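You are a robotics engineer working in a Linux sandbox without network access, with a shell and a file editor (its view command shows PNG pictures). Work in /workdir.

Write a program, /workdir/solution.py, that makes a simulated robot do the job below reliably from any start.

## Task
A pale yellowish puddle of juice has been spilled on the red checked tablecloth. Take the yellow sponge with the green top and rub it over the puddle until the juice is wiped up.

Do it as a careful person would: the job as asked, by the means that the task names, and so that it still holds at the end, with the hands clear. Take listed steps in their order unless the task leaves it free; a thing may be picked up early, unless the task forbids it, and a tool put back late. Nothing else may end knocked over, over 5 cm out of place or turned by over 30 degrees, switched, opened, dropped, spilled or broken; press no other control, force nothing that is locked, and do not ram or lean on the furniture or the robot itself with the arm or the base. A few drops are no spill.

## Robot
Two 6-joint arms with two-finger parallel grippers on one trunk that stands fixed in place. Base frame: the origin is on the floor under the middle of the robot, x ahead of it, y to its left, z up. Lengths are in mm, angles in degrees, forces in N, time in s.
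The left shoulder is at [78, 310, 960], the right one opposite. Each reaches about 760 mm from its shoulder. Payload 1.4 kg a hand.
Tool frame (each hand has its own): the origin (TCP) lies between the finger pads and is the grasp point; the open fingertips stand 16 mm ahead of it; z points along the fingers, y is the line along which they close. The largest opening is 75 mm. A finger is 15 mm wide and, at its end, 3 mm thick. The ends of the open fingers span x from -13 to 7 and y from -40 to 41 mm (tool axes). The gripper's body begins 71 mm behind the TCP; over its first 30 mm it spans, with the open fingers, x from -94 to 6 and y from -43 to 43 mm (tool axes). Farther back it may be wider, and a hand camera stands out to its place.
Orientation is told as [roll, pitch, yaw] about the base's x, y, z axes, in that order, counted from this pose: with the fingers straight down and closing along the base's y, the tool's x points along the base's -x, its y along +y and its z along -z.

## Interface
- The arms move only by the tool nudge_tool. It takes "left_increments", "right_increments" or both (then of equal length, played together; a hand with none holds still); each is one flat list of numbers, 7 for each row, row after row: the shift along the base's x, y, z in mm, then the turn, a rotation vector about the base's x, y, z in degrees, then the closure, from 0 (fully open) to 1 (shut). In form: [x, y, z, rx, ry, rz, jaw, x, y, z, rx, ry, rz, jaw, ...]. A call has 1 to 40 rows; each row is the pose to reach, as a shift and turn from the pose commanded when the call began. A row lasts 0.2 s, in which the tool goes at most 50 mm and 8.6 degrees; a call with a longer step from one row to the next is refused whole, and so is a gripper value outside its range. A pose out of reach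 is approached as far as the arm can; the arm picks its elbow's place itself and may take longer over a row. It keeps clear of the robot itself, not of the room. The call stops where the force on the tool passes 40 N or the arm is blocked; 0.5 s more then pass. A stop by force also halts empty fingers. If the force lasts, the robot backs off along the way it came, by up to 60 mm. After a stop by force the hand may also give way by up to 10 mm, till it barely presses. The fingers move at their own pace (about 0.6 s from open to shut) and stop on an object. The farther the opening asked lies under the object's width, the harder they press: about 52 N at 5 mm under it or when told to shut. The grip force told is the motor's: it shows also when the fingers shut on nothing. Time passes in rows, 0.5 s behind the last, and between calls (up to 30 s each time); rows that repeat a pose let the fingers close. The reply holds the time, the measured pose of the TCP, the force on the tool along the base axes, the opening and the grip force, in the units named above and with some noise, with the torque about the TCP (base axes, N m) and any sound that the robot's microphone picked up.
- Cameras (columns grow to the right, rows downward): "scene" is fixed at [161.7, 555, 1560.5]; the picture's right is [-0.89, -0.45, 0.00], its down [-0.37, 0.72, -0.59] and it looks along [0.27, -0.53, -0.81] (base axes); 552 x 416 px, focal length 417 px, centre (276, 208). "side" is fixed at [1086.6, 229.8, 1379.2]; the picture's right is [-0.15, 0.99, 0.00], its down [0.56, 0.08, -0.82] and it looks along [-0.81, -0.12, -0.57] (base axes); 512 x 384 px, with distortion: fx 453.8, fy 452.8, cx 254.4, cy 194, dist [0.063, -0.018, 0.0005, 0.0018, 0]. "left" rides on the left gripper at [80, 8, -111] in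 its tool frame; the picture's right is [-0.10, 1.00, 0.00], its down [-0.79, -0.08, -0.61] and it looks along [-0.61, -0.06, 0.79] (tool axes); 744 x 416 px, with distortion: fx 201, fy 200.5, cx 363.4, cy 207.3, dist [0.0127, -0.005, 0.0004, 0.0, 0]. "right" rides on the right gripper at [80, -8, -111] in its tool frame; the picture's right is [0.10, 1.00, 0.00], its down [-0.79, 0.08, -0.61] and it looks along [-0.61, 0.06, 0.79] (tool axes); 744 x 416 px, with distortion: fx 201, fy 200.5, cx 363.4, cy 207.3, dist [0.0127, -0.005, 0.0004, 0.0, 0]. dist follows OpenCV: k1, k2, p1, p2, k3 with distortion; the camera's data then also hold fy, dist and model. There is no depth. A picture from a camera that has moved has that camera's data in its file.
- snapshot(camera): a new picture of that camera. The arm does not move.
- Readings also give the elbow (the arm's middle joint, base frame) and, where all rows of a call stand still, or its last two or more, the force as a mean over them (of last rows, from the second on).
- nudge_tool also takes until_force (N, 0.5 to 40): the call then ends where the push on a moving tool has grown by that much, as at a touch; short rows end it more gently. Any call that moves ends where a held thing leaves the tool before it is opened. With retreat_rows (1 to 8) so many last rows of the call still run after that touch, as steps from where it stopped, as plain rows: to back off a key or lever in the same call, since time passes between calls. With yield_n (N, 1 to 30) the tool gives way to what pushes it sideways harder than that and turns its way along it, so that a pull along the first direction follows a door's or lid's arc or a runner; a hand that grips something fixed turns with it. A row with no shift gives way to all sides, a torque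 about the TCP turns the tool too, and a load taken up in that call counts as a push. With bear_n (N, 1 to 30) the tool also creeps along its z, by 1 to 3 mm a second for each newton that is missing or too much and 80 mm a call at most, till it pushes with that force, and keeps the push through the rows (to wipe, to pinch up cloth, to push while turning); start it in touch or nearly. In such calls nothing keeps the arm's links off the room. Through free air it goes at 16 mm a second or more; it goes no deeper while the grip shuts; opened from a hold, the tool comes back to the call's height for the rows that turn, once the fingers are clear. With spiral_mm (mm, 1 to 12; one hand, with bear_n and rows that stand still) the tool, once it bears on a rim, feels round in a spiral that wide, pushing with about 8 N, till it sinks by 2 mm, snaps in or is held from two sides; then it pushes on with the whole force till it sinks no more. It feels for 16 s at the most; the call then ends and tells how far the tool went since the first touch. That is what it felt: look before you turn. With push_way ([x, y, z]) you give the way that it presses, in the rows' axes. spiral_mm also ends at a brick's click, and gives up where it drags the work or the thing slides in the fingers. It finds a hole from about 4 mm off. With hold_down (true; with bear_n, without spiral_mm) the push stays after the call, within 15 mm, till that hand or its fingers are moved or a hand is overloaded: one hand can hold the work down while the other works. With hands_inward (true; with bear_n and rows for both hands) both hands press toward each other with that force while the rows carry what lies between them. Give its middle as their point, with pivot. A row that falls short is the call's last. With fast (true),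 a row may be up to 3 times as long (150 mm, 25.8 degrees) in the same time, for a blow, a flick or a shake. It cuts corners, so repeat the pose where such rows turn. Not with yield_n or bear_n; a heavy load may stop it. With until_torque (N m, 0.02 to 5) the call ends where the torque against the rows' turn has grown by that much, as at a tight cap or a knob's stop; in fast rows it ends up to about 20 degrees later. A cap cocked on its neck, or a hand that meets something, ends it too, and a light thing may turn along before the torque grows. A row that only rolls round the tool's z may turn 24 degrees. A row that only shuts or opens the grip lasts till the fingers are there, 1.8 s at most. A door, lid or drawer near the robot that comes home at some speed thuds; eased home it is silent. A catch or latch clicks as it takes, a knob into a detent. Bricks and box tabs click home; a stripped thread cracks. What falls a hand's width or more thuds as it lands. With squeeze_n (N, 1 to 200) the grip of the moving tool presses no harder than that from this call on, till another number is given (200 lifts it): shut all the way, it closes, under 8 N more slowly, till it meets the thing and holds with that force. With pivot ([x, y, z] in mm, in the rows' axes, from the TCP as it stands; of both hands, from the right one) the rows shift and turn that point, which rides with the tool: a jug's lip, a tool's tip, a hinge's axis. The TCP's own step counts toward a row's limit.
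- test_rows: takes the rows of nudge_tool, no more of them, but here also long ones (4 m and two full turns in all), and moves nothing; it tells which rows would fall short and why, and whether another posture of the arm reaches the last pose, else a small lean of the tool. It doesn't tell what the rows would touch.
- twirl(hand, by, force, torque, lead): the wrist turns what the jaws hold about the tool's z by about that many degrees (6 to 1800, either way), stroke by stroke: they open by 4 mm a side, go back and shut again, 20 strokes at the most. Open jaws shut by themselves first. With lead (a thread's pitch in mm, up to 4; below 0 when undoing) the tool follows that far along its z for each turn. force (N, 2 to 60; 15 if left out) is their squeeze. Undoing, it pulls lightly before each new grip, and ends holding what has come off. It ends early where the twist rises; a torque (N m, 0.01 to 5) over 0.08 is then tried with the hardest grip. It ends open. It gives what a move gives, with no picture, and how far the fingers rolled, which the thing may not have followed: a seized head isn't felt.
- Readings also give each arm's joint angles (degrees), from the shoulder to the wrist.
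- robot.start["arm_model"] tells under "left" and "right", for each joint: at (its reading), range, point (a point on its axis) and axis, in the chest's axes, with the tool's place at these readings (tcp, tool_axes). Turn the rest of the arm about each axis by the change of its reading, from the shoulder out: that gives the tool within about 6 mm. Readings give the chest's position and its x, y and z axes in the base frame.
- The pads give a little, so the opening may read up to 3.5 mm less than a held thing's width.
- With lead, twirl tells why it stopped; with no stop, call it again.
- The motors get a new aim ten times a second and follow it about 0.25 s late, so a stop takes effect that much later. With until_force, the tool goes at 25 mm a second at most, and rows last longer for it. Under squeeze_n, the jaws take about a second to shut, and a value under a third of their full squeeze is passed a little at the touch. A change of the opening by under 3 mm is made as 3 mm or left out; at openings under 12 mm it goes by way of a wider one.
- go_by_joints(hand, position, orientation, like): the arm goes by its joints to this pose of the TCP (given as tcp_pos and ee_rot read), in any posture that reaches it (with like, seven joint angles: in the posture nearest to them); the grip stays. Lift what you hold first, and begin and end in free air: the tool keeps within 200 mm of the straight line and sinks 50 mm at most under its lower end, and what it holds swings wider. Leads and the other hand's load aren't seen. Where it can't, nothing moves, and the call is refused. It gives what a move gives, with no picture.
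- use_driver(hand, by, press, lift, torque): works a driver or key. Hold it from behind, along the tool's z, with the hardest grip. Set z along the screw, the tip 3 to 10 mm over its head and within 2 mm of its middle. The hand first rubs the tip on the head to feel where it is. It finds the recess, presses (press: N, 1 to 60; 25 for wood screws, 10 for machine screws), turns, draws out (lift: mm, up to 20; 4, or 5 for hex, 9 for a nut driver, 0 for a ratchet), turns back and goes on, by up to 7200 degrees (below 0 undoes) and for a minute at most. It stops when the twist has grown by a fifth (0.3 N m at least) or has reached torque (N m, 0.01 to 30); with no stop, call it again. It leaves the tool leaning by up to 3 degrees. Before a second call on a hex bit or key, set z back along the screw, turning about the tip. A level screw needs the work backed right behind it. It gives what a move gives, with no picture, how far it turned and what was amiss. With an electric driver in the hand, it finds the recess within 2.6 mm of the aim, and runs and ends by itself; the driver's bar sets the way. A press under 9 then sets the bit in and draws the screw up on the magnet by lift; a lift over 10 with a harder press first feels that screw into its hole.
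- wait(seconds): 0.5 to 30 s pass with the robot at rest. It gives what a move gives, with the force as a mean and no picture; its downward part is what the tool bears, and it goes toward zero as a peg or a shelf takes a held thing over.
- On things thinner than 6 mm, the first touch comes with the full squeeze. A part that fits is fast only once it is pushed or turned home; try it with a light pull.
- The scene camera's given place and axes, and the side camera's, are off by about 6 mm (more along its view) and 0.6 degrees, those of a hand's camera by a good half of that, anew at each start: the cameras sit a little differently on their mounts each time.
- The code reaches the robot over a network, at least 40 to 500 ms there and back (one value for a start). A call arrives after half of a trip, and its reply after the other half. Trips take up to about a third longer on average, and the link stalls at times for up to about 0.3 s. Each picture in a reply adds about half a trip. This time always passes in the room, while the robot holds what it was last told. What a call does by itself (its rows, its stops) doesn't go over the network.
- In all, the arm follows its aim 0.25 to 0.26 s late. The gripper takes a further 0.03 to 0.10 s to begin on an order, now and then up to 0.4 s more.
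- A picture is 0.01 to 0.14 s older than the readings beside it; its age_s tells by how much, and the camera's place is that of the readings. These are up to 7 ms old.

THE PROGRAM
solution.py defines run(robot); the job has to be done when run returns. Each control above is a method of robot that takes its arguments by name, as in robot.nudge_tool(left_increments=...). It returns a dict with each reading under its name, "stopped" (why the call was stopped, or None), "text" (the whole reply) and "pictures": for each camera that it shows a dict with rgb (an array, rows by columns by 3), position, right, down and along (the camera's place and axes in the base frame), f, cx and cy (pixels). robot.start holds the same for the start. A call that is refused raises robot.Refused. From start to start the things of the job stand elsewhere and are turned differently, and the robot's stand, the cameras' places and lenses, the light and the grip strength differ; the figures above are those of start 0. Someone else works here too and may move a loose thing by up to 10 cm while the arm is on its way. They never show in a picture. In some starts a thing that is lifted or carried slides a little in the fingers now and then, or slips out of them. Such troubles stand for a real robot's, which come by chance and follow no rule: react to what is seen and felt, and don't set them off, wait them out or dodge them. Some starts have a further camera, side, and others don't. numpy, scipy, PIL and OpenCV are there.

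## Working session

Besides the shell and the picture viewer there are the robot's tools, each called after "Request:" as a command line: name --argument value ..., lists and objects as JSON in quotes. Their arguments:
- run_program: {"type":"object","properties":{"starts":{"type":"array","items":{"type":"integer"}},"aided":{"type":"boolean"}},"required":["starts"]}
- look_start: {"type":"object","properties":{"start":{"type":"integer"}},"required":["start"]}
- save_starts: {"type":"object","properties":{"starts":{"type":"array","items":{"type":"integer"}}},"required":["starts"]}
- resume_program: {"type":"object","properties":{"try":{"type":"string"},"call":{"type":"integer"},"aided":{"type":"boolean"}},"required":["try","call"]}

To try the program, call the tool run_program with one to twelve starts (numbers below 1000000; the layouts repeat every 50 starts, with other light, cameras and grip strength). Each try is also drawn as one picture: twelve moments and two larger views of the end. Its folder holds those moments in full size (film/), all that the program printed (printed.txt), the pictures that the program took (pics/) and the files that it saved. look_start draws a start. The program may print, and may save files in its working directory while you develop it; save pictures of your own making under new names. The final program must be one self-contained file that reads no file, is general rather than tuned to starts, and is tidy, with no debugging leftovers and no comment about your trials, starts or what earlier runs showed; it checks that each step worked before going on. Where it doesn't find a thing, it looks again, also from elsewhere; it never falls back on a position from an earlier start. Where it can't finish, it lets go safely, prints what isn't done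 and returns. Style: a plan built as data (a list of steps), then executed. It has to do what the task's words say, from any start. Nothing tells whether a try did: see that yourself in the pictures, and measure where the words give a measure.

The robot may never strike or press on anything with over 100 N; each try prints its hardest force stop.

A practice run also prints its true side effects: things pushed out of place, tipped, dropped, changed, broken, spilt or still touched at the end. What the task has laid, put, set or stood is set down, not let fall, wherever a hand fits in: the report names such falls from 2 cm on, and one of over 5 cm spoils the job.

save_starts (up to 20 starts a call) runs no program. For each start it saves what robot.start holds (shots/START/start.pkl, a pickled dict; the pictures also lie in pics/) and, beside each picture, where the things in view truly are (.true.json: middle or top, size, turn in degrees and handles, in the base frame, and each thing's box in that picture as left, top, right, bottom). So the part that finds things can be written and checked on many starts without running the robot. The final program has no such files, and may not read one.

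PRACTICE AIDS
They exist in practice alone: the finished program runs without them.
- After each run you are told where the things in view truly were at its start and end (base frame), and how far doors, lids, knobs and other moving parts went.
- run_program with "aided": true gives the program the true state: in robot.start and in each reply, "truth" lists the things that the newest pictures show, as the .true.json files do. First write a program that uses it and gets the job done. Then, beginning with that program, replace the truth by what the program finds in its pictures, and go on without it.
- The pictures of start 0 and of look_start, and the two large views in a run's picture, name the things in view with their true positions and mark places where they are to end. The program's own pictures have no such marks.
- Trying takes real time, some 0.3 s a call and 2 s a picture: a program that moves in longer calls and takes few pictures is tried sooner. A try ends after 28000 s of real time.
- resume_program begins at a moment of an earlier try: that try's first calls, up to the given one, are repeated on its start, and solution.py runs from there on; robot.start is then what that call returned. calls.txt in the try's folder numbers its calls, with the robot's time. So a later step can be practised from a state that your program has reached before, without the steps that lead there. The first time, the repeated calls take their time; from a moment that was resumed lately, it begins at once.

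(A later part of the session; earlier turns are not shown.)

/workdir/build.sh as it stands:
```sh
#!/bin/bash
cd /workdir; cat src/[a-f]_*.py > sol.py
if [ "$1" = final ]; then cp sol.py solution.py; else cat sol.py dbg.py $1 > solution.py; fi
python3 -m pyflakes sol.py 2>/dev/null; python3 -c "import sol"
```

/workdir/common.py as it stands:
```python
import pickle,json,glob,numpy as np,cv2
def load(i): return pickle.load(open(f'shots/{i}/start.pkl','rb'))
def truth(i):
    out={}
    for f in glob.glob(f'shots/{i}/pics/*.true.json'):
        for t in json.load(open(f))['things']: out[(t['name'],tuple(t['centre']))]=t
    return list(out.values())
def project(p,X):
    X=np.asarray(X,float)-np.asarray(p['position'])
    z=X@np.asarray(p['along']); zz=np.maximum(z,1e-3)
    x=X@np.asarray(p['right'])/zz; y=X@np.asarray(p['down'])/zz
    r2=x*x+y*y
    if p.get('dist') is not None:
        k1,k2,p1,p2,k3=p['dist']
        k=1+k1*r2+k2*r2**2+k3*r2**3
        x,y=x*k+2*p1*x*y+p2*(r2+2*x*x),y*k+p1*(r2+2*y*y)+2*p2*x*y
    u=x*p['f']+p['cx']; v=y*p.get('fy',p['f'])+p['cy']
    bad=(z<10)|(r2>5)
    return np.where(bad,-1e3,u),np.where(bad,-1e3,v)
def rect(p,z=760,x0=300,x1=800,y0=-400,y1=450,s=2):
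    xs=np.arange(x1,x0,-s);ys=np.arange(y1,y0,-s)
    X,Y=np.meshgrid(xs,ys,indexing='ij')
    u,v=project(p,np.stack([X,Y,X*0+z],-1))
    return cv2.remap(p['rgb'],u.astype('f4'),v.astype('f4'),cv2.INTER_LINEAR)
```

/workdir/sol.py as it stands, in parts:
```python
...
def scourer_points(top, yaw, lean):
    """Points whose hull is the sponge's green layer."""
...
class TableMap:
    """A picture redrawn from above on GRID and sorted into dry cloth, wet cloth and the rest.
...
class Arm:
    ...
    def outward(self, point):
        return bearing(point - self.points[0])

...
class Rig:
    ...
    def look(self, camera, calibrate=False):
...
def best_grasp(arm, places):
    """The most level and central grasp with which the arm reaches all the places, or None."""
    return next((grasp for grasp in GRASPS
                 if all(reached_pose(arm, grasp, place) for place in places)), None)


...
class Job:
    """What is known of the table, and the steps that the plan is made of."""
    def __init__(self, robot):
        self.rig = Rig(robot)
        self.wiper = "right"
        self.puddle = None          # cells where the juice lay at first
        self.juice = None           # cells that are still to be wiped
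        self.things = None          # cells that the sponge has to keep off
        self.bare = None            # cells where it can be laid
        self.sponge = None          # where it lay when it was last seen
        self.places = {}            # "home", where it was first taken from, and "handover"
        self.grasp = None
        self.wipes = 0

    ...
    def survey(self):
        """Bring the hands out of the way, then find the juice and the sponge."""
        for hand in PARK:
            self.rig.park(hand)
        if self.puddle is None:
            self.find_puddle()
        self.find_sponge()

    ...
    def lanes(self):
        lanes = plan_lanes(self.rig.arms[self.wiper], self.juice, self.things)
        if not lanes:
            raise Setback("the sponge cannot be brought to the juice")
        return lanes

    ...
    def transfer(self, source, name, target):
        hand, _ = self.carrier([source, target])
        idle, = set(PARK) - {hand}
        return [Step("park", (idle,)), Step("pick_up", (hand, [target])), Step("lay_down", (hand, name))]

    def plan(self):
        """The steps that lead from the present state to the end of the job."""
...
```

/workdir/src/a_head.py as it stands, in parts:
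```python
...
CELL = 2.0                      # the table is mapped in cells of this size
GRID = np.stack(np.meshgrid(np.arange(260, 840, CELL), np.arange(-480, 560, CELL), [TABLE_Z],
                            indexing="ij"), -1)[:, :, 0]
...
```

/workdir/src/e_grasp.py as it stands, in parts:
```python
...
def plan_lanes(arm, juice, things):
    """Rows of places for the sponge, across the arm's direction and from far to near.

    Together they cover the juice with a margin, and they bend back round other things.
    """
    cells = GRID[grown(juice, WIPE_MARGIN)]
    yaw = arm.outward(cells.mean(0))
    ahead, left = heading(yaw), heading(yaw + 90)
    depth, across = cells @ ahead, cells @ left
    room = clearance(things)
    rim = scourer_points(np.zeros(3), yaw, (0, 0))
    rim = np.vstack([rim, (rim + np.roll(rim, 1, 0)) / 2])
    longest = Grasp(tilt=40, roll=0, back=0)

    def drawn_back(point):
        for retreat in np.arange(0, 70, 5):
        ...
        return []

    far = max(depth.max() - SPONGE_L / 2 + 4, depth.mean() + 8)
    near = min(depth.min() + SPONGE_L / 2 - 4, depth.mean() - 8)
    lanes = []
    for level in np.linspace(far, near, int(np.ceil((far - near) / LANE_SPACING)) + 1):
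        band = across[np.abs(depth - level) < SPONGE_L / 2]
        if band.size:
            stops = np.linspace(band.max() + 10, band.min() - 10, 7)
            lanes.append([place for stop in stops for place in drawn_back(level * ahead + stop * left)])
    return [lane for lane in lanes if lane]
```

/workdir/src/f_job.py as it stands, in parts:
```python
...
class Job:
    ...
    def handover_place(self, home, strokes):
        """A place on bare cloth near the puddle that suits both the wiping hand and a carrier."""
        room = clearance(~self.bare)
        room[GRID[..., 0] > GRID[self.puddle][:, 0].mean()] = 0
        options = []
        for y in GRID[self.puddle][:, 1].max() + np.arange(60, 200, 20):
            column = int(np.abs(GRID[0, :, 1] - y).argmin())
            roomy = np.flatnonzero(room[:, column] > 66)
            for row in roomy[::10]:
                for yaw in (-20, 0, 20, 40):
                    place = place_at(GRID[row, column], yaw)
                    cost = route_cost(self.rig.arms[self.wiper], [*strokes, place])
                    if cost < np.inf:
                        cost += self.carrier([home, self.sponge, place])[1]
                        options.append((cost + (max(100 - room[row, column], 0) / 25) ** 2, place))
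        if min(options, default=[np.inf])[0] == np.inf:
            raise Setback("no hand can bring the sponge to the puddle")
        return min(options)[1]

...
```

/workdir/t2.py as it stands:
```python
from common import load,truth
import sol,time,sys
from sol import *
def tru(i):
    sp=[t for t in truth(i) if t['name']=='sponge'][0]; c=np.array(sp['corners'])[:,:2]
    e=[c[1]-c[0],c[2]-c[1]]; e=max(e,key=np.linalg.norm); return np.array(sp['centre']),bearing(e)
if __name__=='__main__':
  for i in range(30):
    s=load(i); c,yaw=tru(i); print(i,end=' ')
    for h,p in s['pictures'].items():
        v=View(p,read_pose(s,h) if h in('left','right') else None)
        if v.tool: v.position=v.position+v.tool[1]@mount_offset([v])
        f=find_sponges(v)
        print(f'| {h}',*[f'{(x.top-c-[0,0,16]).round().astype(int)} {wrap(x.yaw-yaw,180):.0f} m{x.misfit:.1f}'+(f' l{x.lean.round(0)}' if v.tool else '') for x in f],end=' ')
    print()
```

```bash
cd /workdir && cat > t6.py <<'E'
from t2 import *
import multiprocessing as mp
def f(i):
    class R:
        start=load(i)
        def snapshot(s,camera): return {'pictures':{camera:s.start['pictures'][camera]}}
    j=Job(R()); j.rig.park=lambda h:None
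    j.look_down_on=lambda c: TableMap(j.rig.look('side'))
    t=time.time()
    try:
        j.survey(); t1=time.time(); p=j.plan()
    except Exception as e: return f'{i} EXC {e!r}',None
    out=[]
    lying=j.sponge
    for s in p:
        if s.action=='pick_up':
            g=best_grasp(j.rig.arms[s.arguments[0]],[lying,*s.arguments[1]]); out.append(f'{s.arguments[0]}{tuple(g) if g else None}')
        if s.action=='lay_down': lying=j.places.get(s.arguments[1],j.sponge)
    im=np.zeros((*GRID.shape[:2],3),'u1'); im[j.bare]=(90,90,90); im[j.puddle]=(0,200,200); im[j.things]=(0,0,255)
    def box(p,c): cv2.polylines(im,[((scourer_points(np.array(p[:3]),p.yaw,(0,0))[:16,:2]-GRID[0,0,:2])/CELL)[:,::-1].astype('i4')],True,c)
    for l in j.lanes():
        for q in l: cv2.circle(im,tuple(((np.array(q[:2])-GRID[0,0,:2])/CELL)[::-1].astype(int).tolist()),1,(255,0,0),-1)
    box(j.lanes()[0][-1],(255,100,0)); box(j.lanes()[-1][0],(255,100,0)); box(j.sponge,(0,255,0))
    if 'handover' in j.places: box(j.places['handover'],(255,255,255))
    im=im[::-1,::-1][:,50:-60].copy(); cv2.putText(im,str(i),(5,20),0,.7,(255,255,255))
    return f"{i} pud {GRID[j.puddle].mean(0)[:2].round()} sp {np.round(j.sponge)} ho {np.round(j.places.get('handover',0))} {out} lanes {len(j.lanes())} t {t1-t:.1f} {time.time()-t1:.1f}",im
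if __name__=='__main__':
    ims=[]
    for s,im in mp.Pool(4).imap(f,range(30)):
        print(s,flush=True); ims.append(im if im is not None else np.zeros((290,410,3),'u1'))
    cv2.imwrite('m.png',np.vstack([np.hstack(ims[k:k+5]) for k in range(0,30,5)]))
E
nproc; OMP_NUM_THREADS=1 python3 t6.py
```

```text
2
0 pud [ 543. -156.] sp [519.   2. 792.  54.] ho 0 ['right(20, 0, 0)'] lanes 4 t 1.5 0.7
1 pud [499. -95.] sp [417. 227. 792. -49.] ho [454.  64. 792. -20.] ['left(10, 0, 0)', 'right(20, 0, 0)', 'left(10, 0, 0)'] lanes 4 t 0.7 22.4
2 pud [ 488. -140.] sp [434. 196. 792.  13.] ho [448.  10. 792. -20.] ['left(10, 0, 0)', 'right(10, 0, 0)', 'left(10, 0, 0)'] lanes 3 t 1.3 4.0
3 pud [ 483. -103.] sp [439. 138. 792.  11.] ho 0 ['right(30, 0, 0)'] lanes 3 t 0.8 0.4
4 pud [547. -46.] sp [563. 102. 792.  19.] ho 0 ['right(40, 0, 0)'] lanes 4 t 1.2 1.0
5 pud [593. -97.] sp [625.  51. 792. -11.] ho [538.  42. 792.   0.] ['left(35, 0, 0)', 'right(30, 0, 0)', 'left(35, 0, 0)'] lanes 3 t 1.3 19.4
6 pud [546. -51.] sp [455.  56. 792.  61.] ho 0 ['right(30, 0, 0)'] lanes 4 t 0.8 0.6
7 pud [ 591. -155.] sp [644.  11. 792.   4.] ho [544.  26. 792.  20.] ['left(40, -8, 8)', 'right(25, 0, 0)', 'left(40, -8, 8)'] lanes 4 t 0.7 26.8
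8 pud [ 503. -154.] sp [509.  68. 792.  -1.] ho 0 ['right(30, 0, 0)'] lanes 3 t 0.7 0.4
9 pud [ 541. -154.] sp [541. 244. 792. -76.] ho [512.   4. 792. -20.] ['left(20, 0, 0)', 'right(20, 0, 0)', 'left(20, 0, 0)'] lanes 3 t 0.8 16.6
10 pud [ 541. -100.] sp [530. 277. 792.  54.] ho [508.  44. 792.  40.] ['left(10, 0, 0)', 'right(20, 0, 0)', 'left(10, 0, 0)'] lanes 4 t 0.8 27.4
11 pud [500. -53.] sp [535.  74. 792. -51.] ho [444. 106. 792.  20.] ['left(20, 0, 0)', 'right(20, 0, 0)', 'left(20, 0, 0)'] lanes 4 t 1.8 39.4
12 pud [548. -60.] sp [556. 271. 792.  -2.] ho [494.  82. 792.  20.] ['left(10, 0, 0)', 'right(25, 0, 0)', 'left(10, 0, 0)'] lanes 3 t 1.6 31.2
13 pud [ 542. -103.] sp [479. 142. 792. -27.] ho [490.  54. 792.  20.] ['left(10, 0, 0)', 'right(20, 0, 0)', 'left(10, 0, 0)'] lanes 3 t 1.2 25.1
14 pud [594. -97.] sp [563.  73. 792. -59.] ho [540.  62. 792.  20.] ['left(20, 0, 0)', 'right(30, 0, 0)', 'left(20, 0, 0)'] lanes 4 t 1.5 35.5
15 pud [ 492. -109.] sp [448.  52. 792.   2.] ho 0 ['right(20, 0, 0)'] lanes 3 t 1.4 1.1
16 pud [ 548. -160.] sp [477.  13. 792. -12.] ho 0 ['right(20, 0, 0)'] lanes 3 t 2.2 0.7
17 pud [487. -99.] sp [526. 201. 792.  74.] ho [454.  62. 792. -20.] ['left(10, 0, 0)', 'right(20, 0, 0)', 'left(10, 0, 0)'] lanes 3 t 1.7 21.6
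18 pud [538. -98.] sp [497. 279. 792.  57.] ho [482.  46. 792.   0.] ['left(10, 0, 0)', 'right(20, 0, 0)', 'left(10, 0, 0)'] lanes 3 t 1.4 37.2
19 pud [494. -97.] sp [459.  68. 792.  65.] ho 0 ['right(20, 0, 0)'] lanes 4 t 1.8 1.3
20 pud [541. -50.] sp [586. 222. 792.  48.] ho [490.  90. 792.  20.] ['left(20, 0, 0)', 'right(25, 0, 0)', 'left(20, 0, 0)'] lanes 3 t 1.4 45.4
21 pud [543. -59.] sp [463. 378. 792.  54.] ho [492.  80. 792.  20.] ['left(10, 0, 0)', 'right(25, 0, 0)', 'left(10, 0, 0)'] lanes 3 t 1.5 39.2
22 pud [ 544. -101.] sp [445. 164. 792. -22.] ho [490.  54. 792.  20.] ['left(10, 0, 0)', 'right(20, 0, 0)', 'left(10, 0, 0)'] lanes 3 t 1.3 27.2
23 pud [591. -50.] sp [608. 171. 792. -26.] ho [536.  86. 792.  20.] ['left(20, 0, 0)', 'right(35, 0, 0)', 'left(20, 0, 0)'] lanes 3 t 1.7 41.7
24 pud [577. -51.] sp [617. 233. 792.  64.] ho [526. 104. 792.  20.] ['left(30, -4, 0)', 'right(35, 0, 0)', 'left(30, -4, 0)'] lanes 4 t 0.8 44.3
25 pud [595. -99.] sp [636. 300. 792.   1.] ho [558.  42. 792.  20.] ['left(25, 0, 0)', 'right(30, 0, 0)', 'left(25, 0, 0)'] lanes 3 t 1.2 35.4
26 pud [540. -50.] sp [434. 118. 792. -83.] ho 0 ['right(25, 0, 0)'] lanes 3 t 2.0 0.6
27 pud [ 596. -155.] sp [608. -25. 792.  22.] ho 0 ['right(35, 0, 0)'] lanes 4 t 1.4 1.1
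28 pud [589. -56.] sp [512. 240. 792.  33.] ho [546. 102. 792.  40.] ['left(20, 0, 0)', 'right(35, 0, 0)', 'left(20, 0, 0)'] lanes 3 t 1.4 33.0
29 pud [ 539. -109.] sp [552. 191. 792. -43.] ho [484.  50. 792.   0.] ['left(10, 0, 0)', 'right(20, 0, 0)', 'left(10, 0, 0)'] lanes 3 t 1.5 21.9
```

View /workdir/m.png

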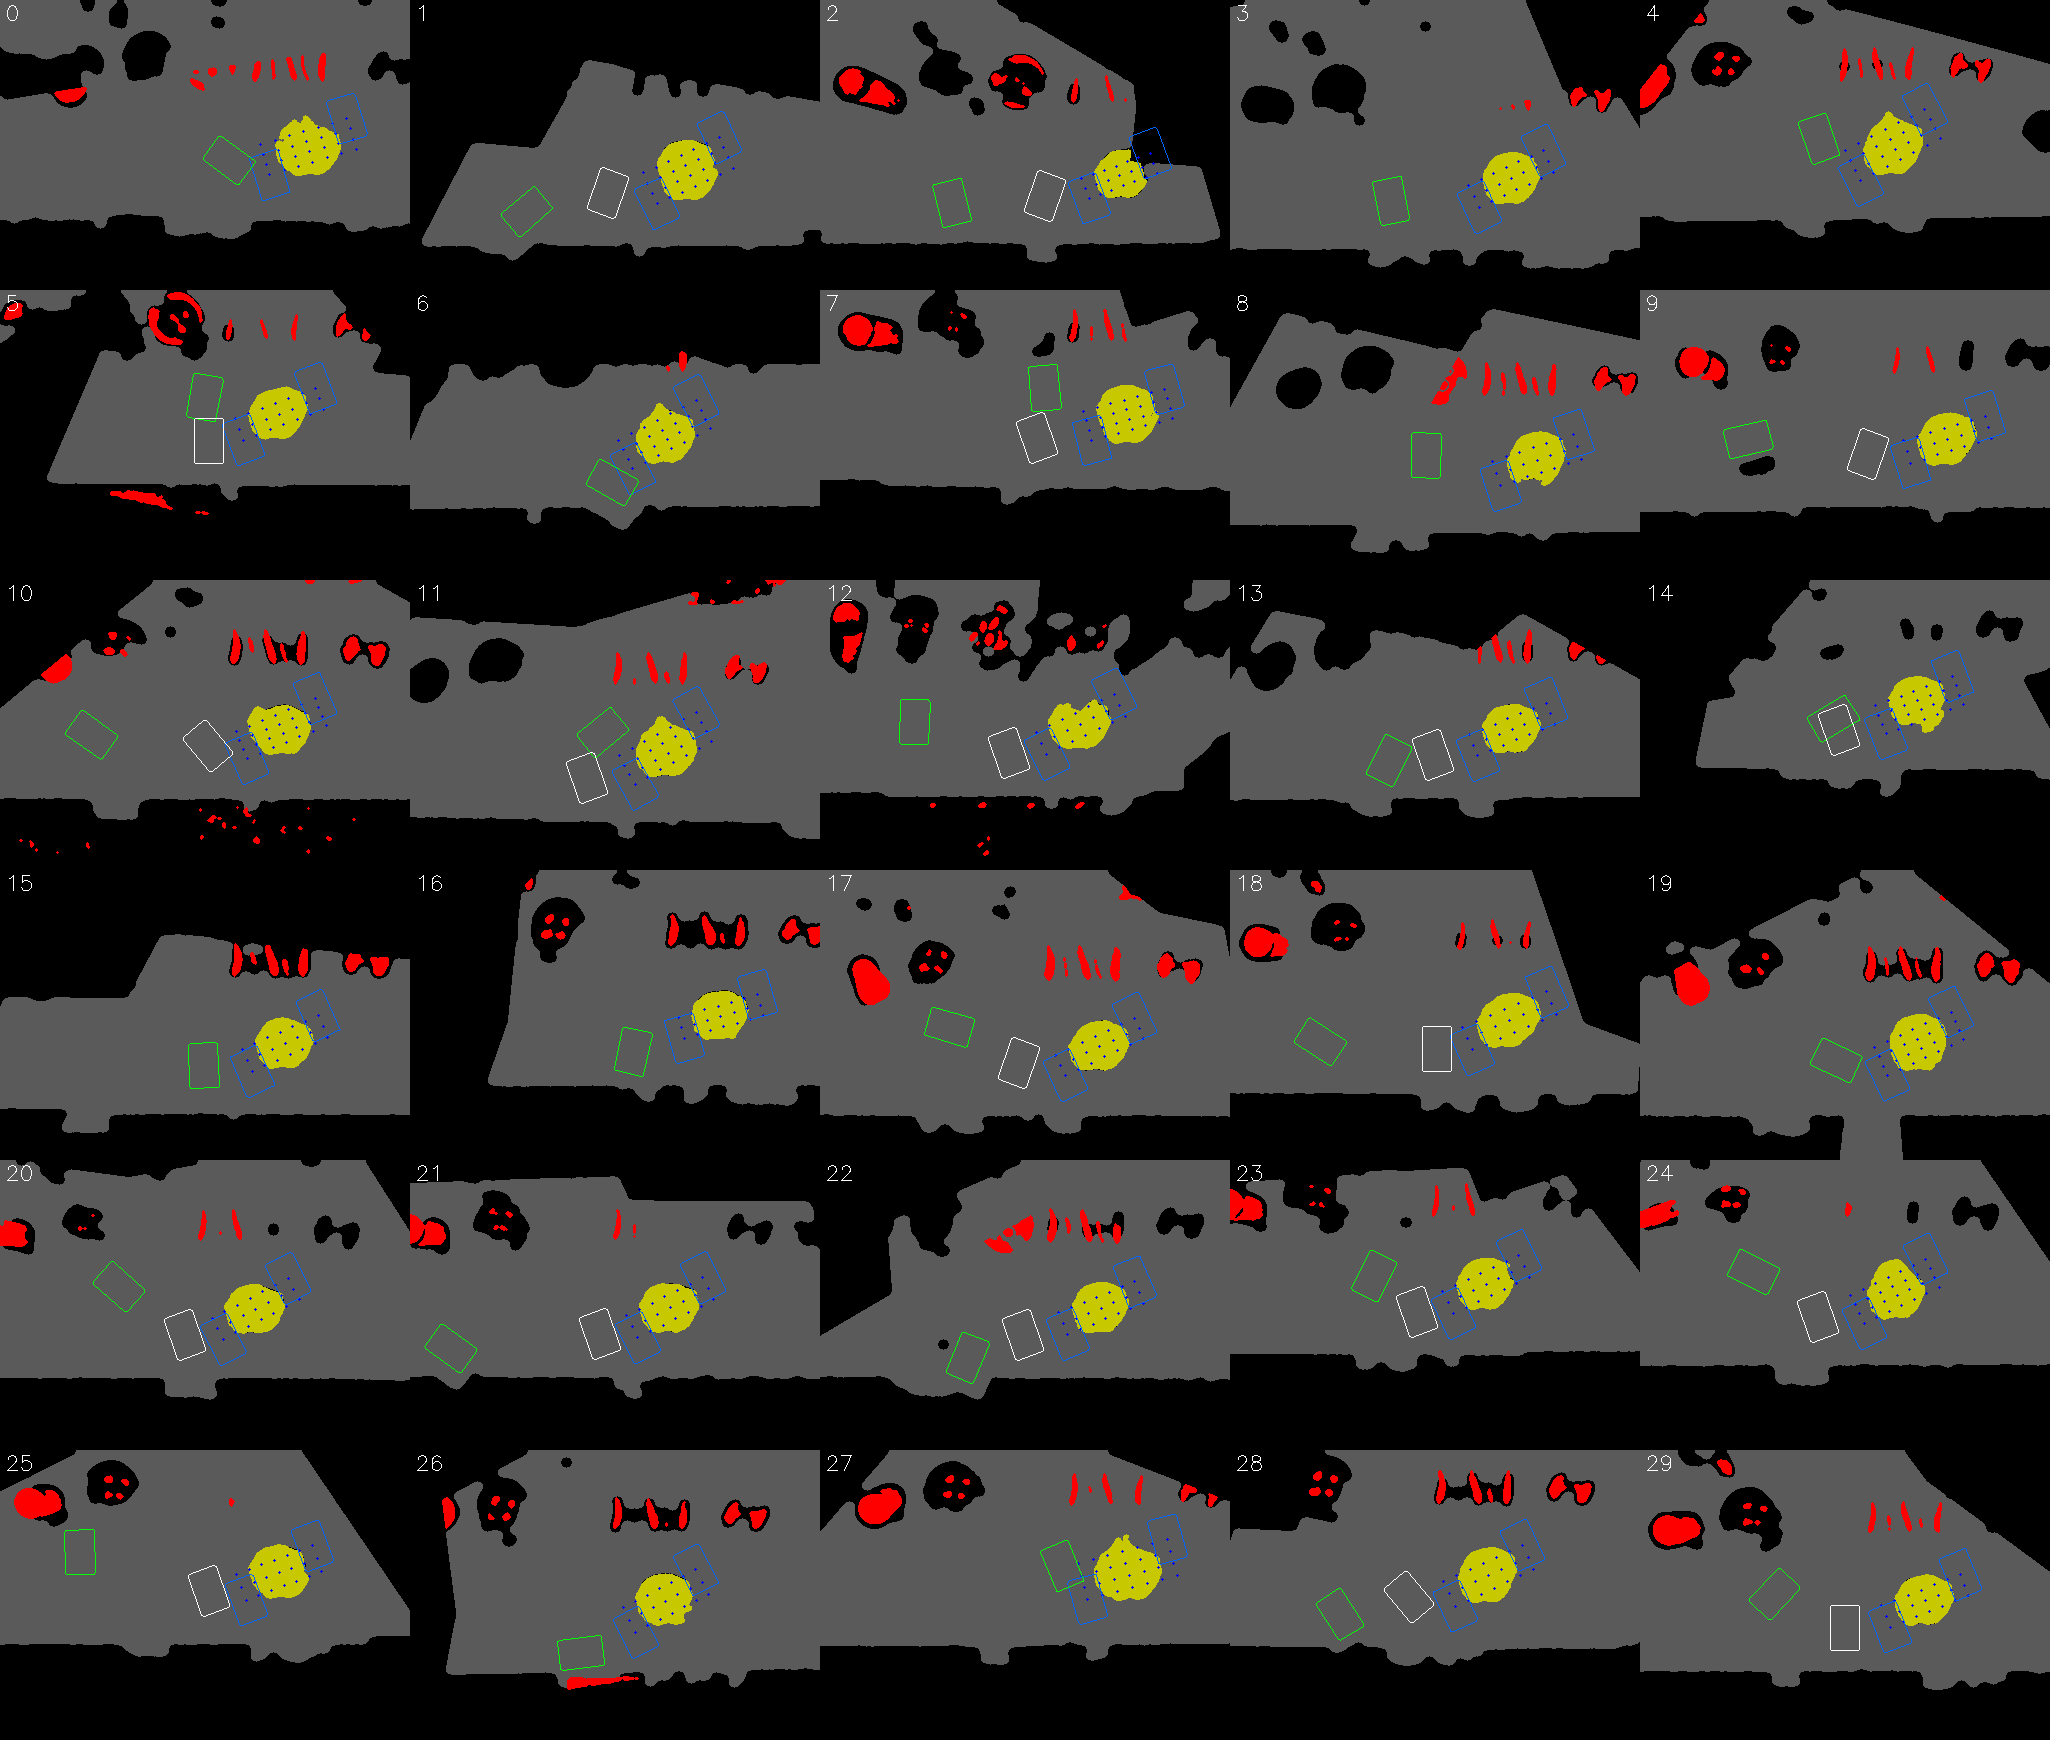

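```bash
cd /workdir && python3 - <<'E'
p='src/e_grasp.py'; s=open(p).read()
s=s.replace("yaw = arm.outward(cells.mean(0))\n","yaw = arm.outward(cells.mean(0)) / 2\n")
s=s.replace("np.linspace(band.max() + 10, band.min() - 10, 7)","np.linspace(band.max() + 4, band.min() - 4, 7)")
s=s.replace("across the arm's direction and from far to near","each running sideways, from far to near")
open(p,'w').write(s)
p='src/f_job.py'; s=open(p).read()
s=s.replace("np.arange(60, 200, 20)","np.arange(70, 200, 30)").replace("roomy[::10]","roomy[::12]").replace("for yaw in (-20, 0, 20, 40)","for yaw in (-15, 10, 35)")
open(p,'w').write(s)
E
./build.sh
```

```text
(no output)
```

Request:
run_program --starts '[0,1,3]'

```text
start 0: the program ran to its end; ended at 491 s after 328 calls; force stops 0; side effects: none; picture: runs/008_start0/film.png
truly, at the start (base frame, mm): sponge middle [524.0, 10.0, 776.0]; chilli middle [708.0, -185.0, 763.0], turned -89.0 degrees; turmeric root middle [709.0, -284.0, 768.0], turned -90.0 degrees; turmeric root middle [698.0, -331.0, 768.0], turned -90.0 degrees; chilli middle [709.0, -151.0, 764.0], turned -90.0 degrees; chilli middle [709.0, -123.0, 763.0], turned -95.0 degrees; white lid middle [705.0, -435.0, 875.0], turned -90.0 degrees; lemon wedge middle [721.0, 531.0, 770.0], turned -85.0 degrees; candle middle [690.0, 315.0, 782.0], turned -90.0 degrees; chilli middle [708.0, -84.0, 763.0], turned -93.0 degrees; lemon wedge middle [722.0, 577.0, 770.0], turned -98.0 degrees; empty jar middle [705.0, -435.0, 819.0], turned -90.0 degrees; chilli middle [709.0, -53.0, 764.0], turned -90.0 degrees; steel plate middle [740.0, 555.0, 770.0], turned -90.0 degrees; lemon wedge middle [752.0, 531.0, 771.0], turned -88.0 degrees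; lemon wedge middle [753.0, 580.0, 771.0], turned -91.0 degrees
truly, at the end (base frame, mm): sponge middle [527.0, 14.0, 776.0]; turmeric slice middle [697.0, 36.0, 767.0], turned 50.0 degrees; chilli middle [709.0, -53.0, 764.0], turned -90.0 degrees; turmeric slice middle [702.0, 70.0, 768.0], turned 120.0 degrees; blue saucer middle [715.0, 45.0, 769.0], turned -90.0 degrees; chilli middle [708.0, -84.0, 763.0], turned -93.0 degrees; turmeric slice middle [719.0, 53.0, 773.0], turned -170.0 degrees; turmeric slice middle [718.0, 50.0, 768.0], turned -90.0 degrees; turmeric slice middle [726.0, 28.0, 769.0], turned -20.0 degrees; chilli middle [709.0, -123.0, 763.0], turned -95.0 degrees; chilli middle [709.0, -151.0, 764.0], turned -90.0 degrees; ginger slice middle [699.0, 169.0, 768.0], turned -20.0 degrees; chilli middle [708.0, -185.0, 763.0], turned -89.0 degrees; ginger slice middle [727.0, 159.0, 767.0], turned 50.0 degrees; white saucer middle [715.0, 180.0, 769.0], turned -90.0 degrees; ginger slice middle [704.0, 197.0, 773.0], turned -170.0 degrees
Setback: the right arm stopped in row 1 (right hand): the held thing left the tool; the commanded pose is now the measured one
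Setback: the right arm stopped in row 2 (right hand): the held thing left the tool; the commanded pose is now the measured one
Setback: the right arm stopped in row 3 (right hand): the held thing left the tool; the commanded pose is now the measured one
Setback: some juice is left
Setback: the right arm stopped in row 4 (right hand): the held thing left the tool; the commanded pose is now the measured one
Setback: some juice is left
Setback: some juice is left
Setback: some juice is left
Setback: the right arm stopped in row 2 (right hand): the held thing left the tool; the commanded pose is now the measured one
Setback: the juice does not come off
Not done: the juice is not all wiped up.

start 1: the program ran to its end; ended at 240 s after 137 calls; force stops 0; side effects: none; picture: runs/008_start1/film.png
truly, at the start (base frame, mm): sponge middle [409.0, 221.0, 776.0]; ginger slice middle [649.0, 219.0, 768.0], turned -20.0 degrees; ginger slice middle [654.0, 248.0, 773.0], turned -170.0 degrees; ginger slice middle [652.0, 248.0, 768.0], turned -90.0 degrees; turmeric slice middle [652.0, 120.0, 768.0], turned 120.0 degrees; white saucer middle [665.0, 230.0, 769.0], turned -90.0 degrees; turmeric slice middle [647.0, 86.0, 767.0], turned 50.0 degrees; candle middle [640.0, 365.0, 782.0], turned -90.0 degrees; ginger slice middle [677.0, 209.0, 767.0], turned 50.0 degrees; turmeric slice middle [669.0, 103.0, 773.0], turned -170.0 degrees; ginger slice middle [683.0, 240.0, 768.0], turned 120.0 degrees; blue saucer middle [665.0, 95.0, 769.0], turned -90.0 degrees; turmeric slice middle [667.0, 100.0, 768.0], turned -90.0 degrees; turmeric slice middle [676.0, 78.0, 769.0], turned -20.0 degrees; chilli middle [658.0, -34.0, 763.0], turned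 -93.0 degrees; chilli middle [659.0, -73.0, 763.0], turned -95.0 degrees
truly, at the end (base frame, mm): sponge middle [426.0, 240.0, 776.0]; white lid middle [655.0, -385.0, 875.0], turned -90.0 degrees; empty jar middle [655.0, -385.0, 819.0], turned -90.0 degrees; turmeric root middle [648.0, -281.0, 768.0], turned -90.0 degrees; candle middle [640.0, 365.0, 782.0], turned -90.0 degrees; measuring jug middle [705.0, -500.0, 818.0], turned -30.0 degrees; turmeric root middle [660.0, -234.0, 768.0], turned -90.0 degrees; lemon wedge middle [671.0, 582.0, 770.0], turned -85.0 degrees
Setback: the right arm stopped in row 3 (right hand): the held thing left the tool; the commanded pose is now the measured one
Setback: the left arm stopped in row 4 (left hand): the held thing left the tool; the commanded pose is now the measured one
Done: the juice is wiped up and the sponge is back in its place.

start 3: the program ran to its end; ended at 313 s after 157 calls; force stops 0; side effects: none; picture: runs/008_start3/film.png
truly, at the start (base frame, mm): sponge middle [448.0, 139.0, 776.0]; chilli middle [658.0, -135.0, 763.0], turned -89.0 degrees; chilli middle [659.0, -101.0, 764.0], turned -90.0 degrees; chilli middle [659.0, -73.0, 763.0], turned -95.0 degrees; turmeric root middle [659.0, -234.0, 768.0], turned -90.0 degrees; chilli middle [658.0, -34.0, 763.0], turned -93.0 degrees; turmeric root middle [648.0, -281.0, 768.0], turned -90.0 degrees; white lid middle [655.0, -385.0, 875.0], turned -90.0 degrees; candle middle [640.0, 365.0, 782.0], turned -90.0 degrees; chilli middle [659.0, -3.0, 764.0], turned -90.0 degrees
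truly, at the end (base frame, mm): sponge middle [448.0, 138.0, 776.0]; white lid middle [655.0, -385.0, 875.0], turned -90.0 degrees; empty jar middle [655.0, -385.0, 819.0], turned -90.0 degrees; turmeric root middle [648.0, -281.0, 768.0], turned -90.0 degrees; measuring jug middle [705.0, -500.0, 818.0], turned -30.0 degrees; turmeric root middle [659.0, -234.0, 768.0], turned -90.0 degrees; candle middle [640.0, 365.0, 782.0], turned -90.0 degrees; lemon wedge middle [671.0, 581.0, 770.0], turned -85.0 degrees
Setback: the sponge has left the fingers
Setback: the sponge has left the fingers
Setback: the sponge has left the fingers
While letting go: the right hand did not get where it was sent
Done: the juice is wiped up and the sponge is back in its place.
```

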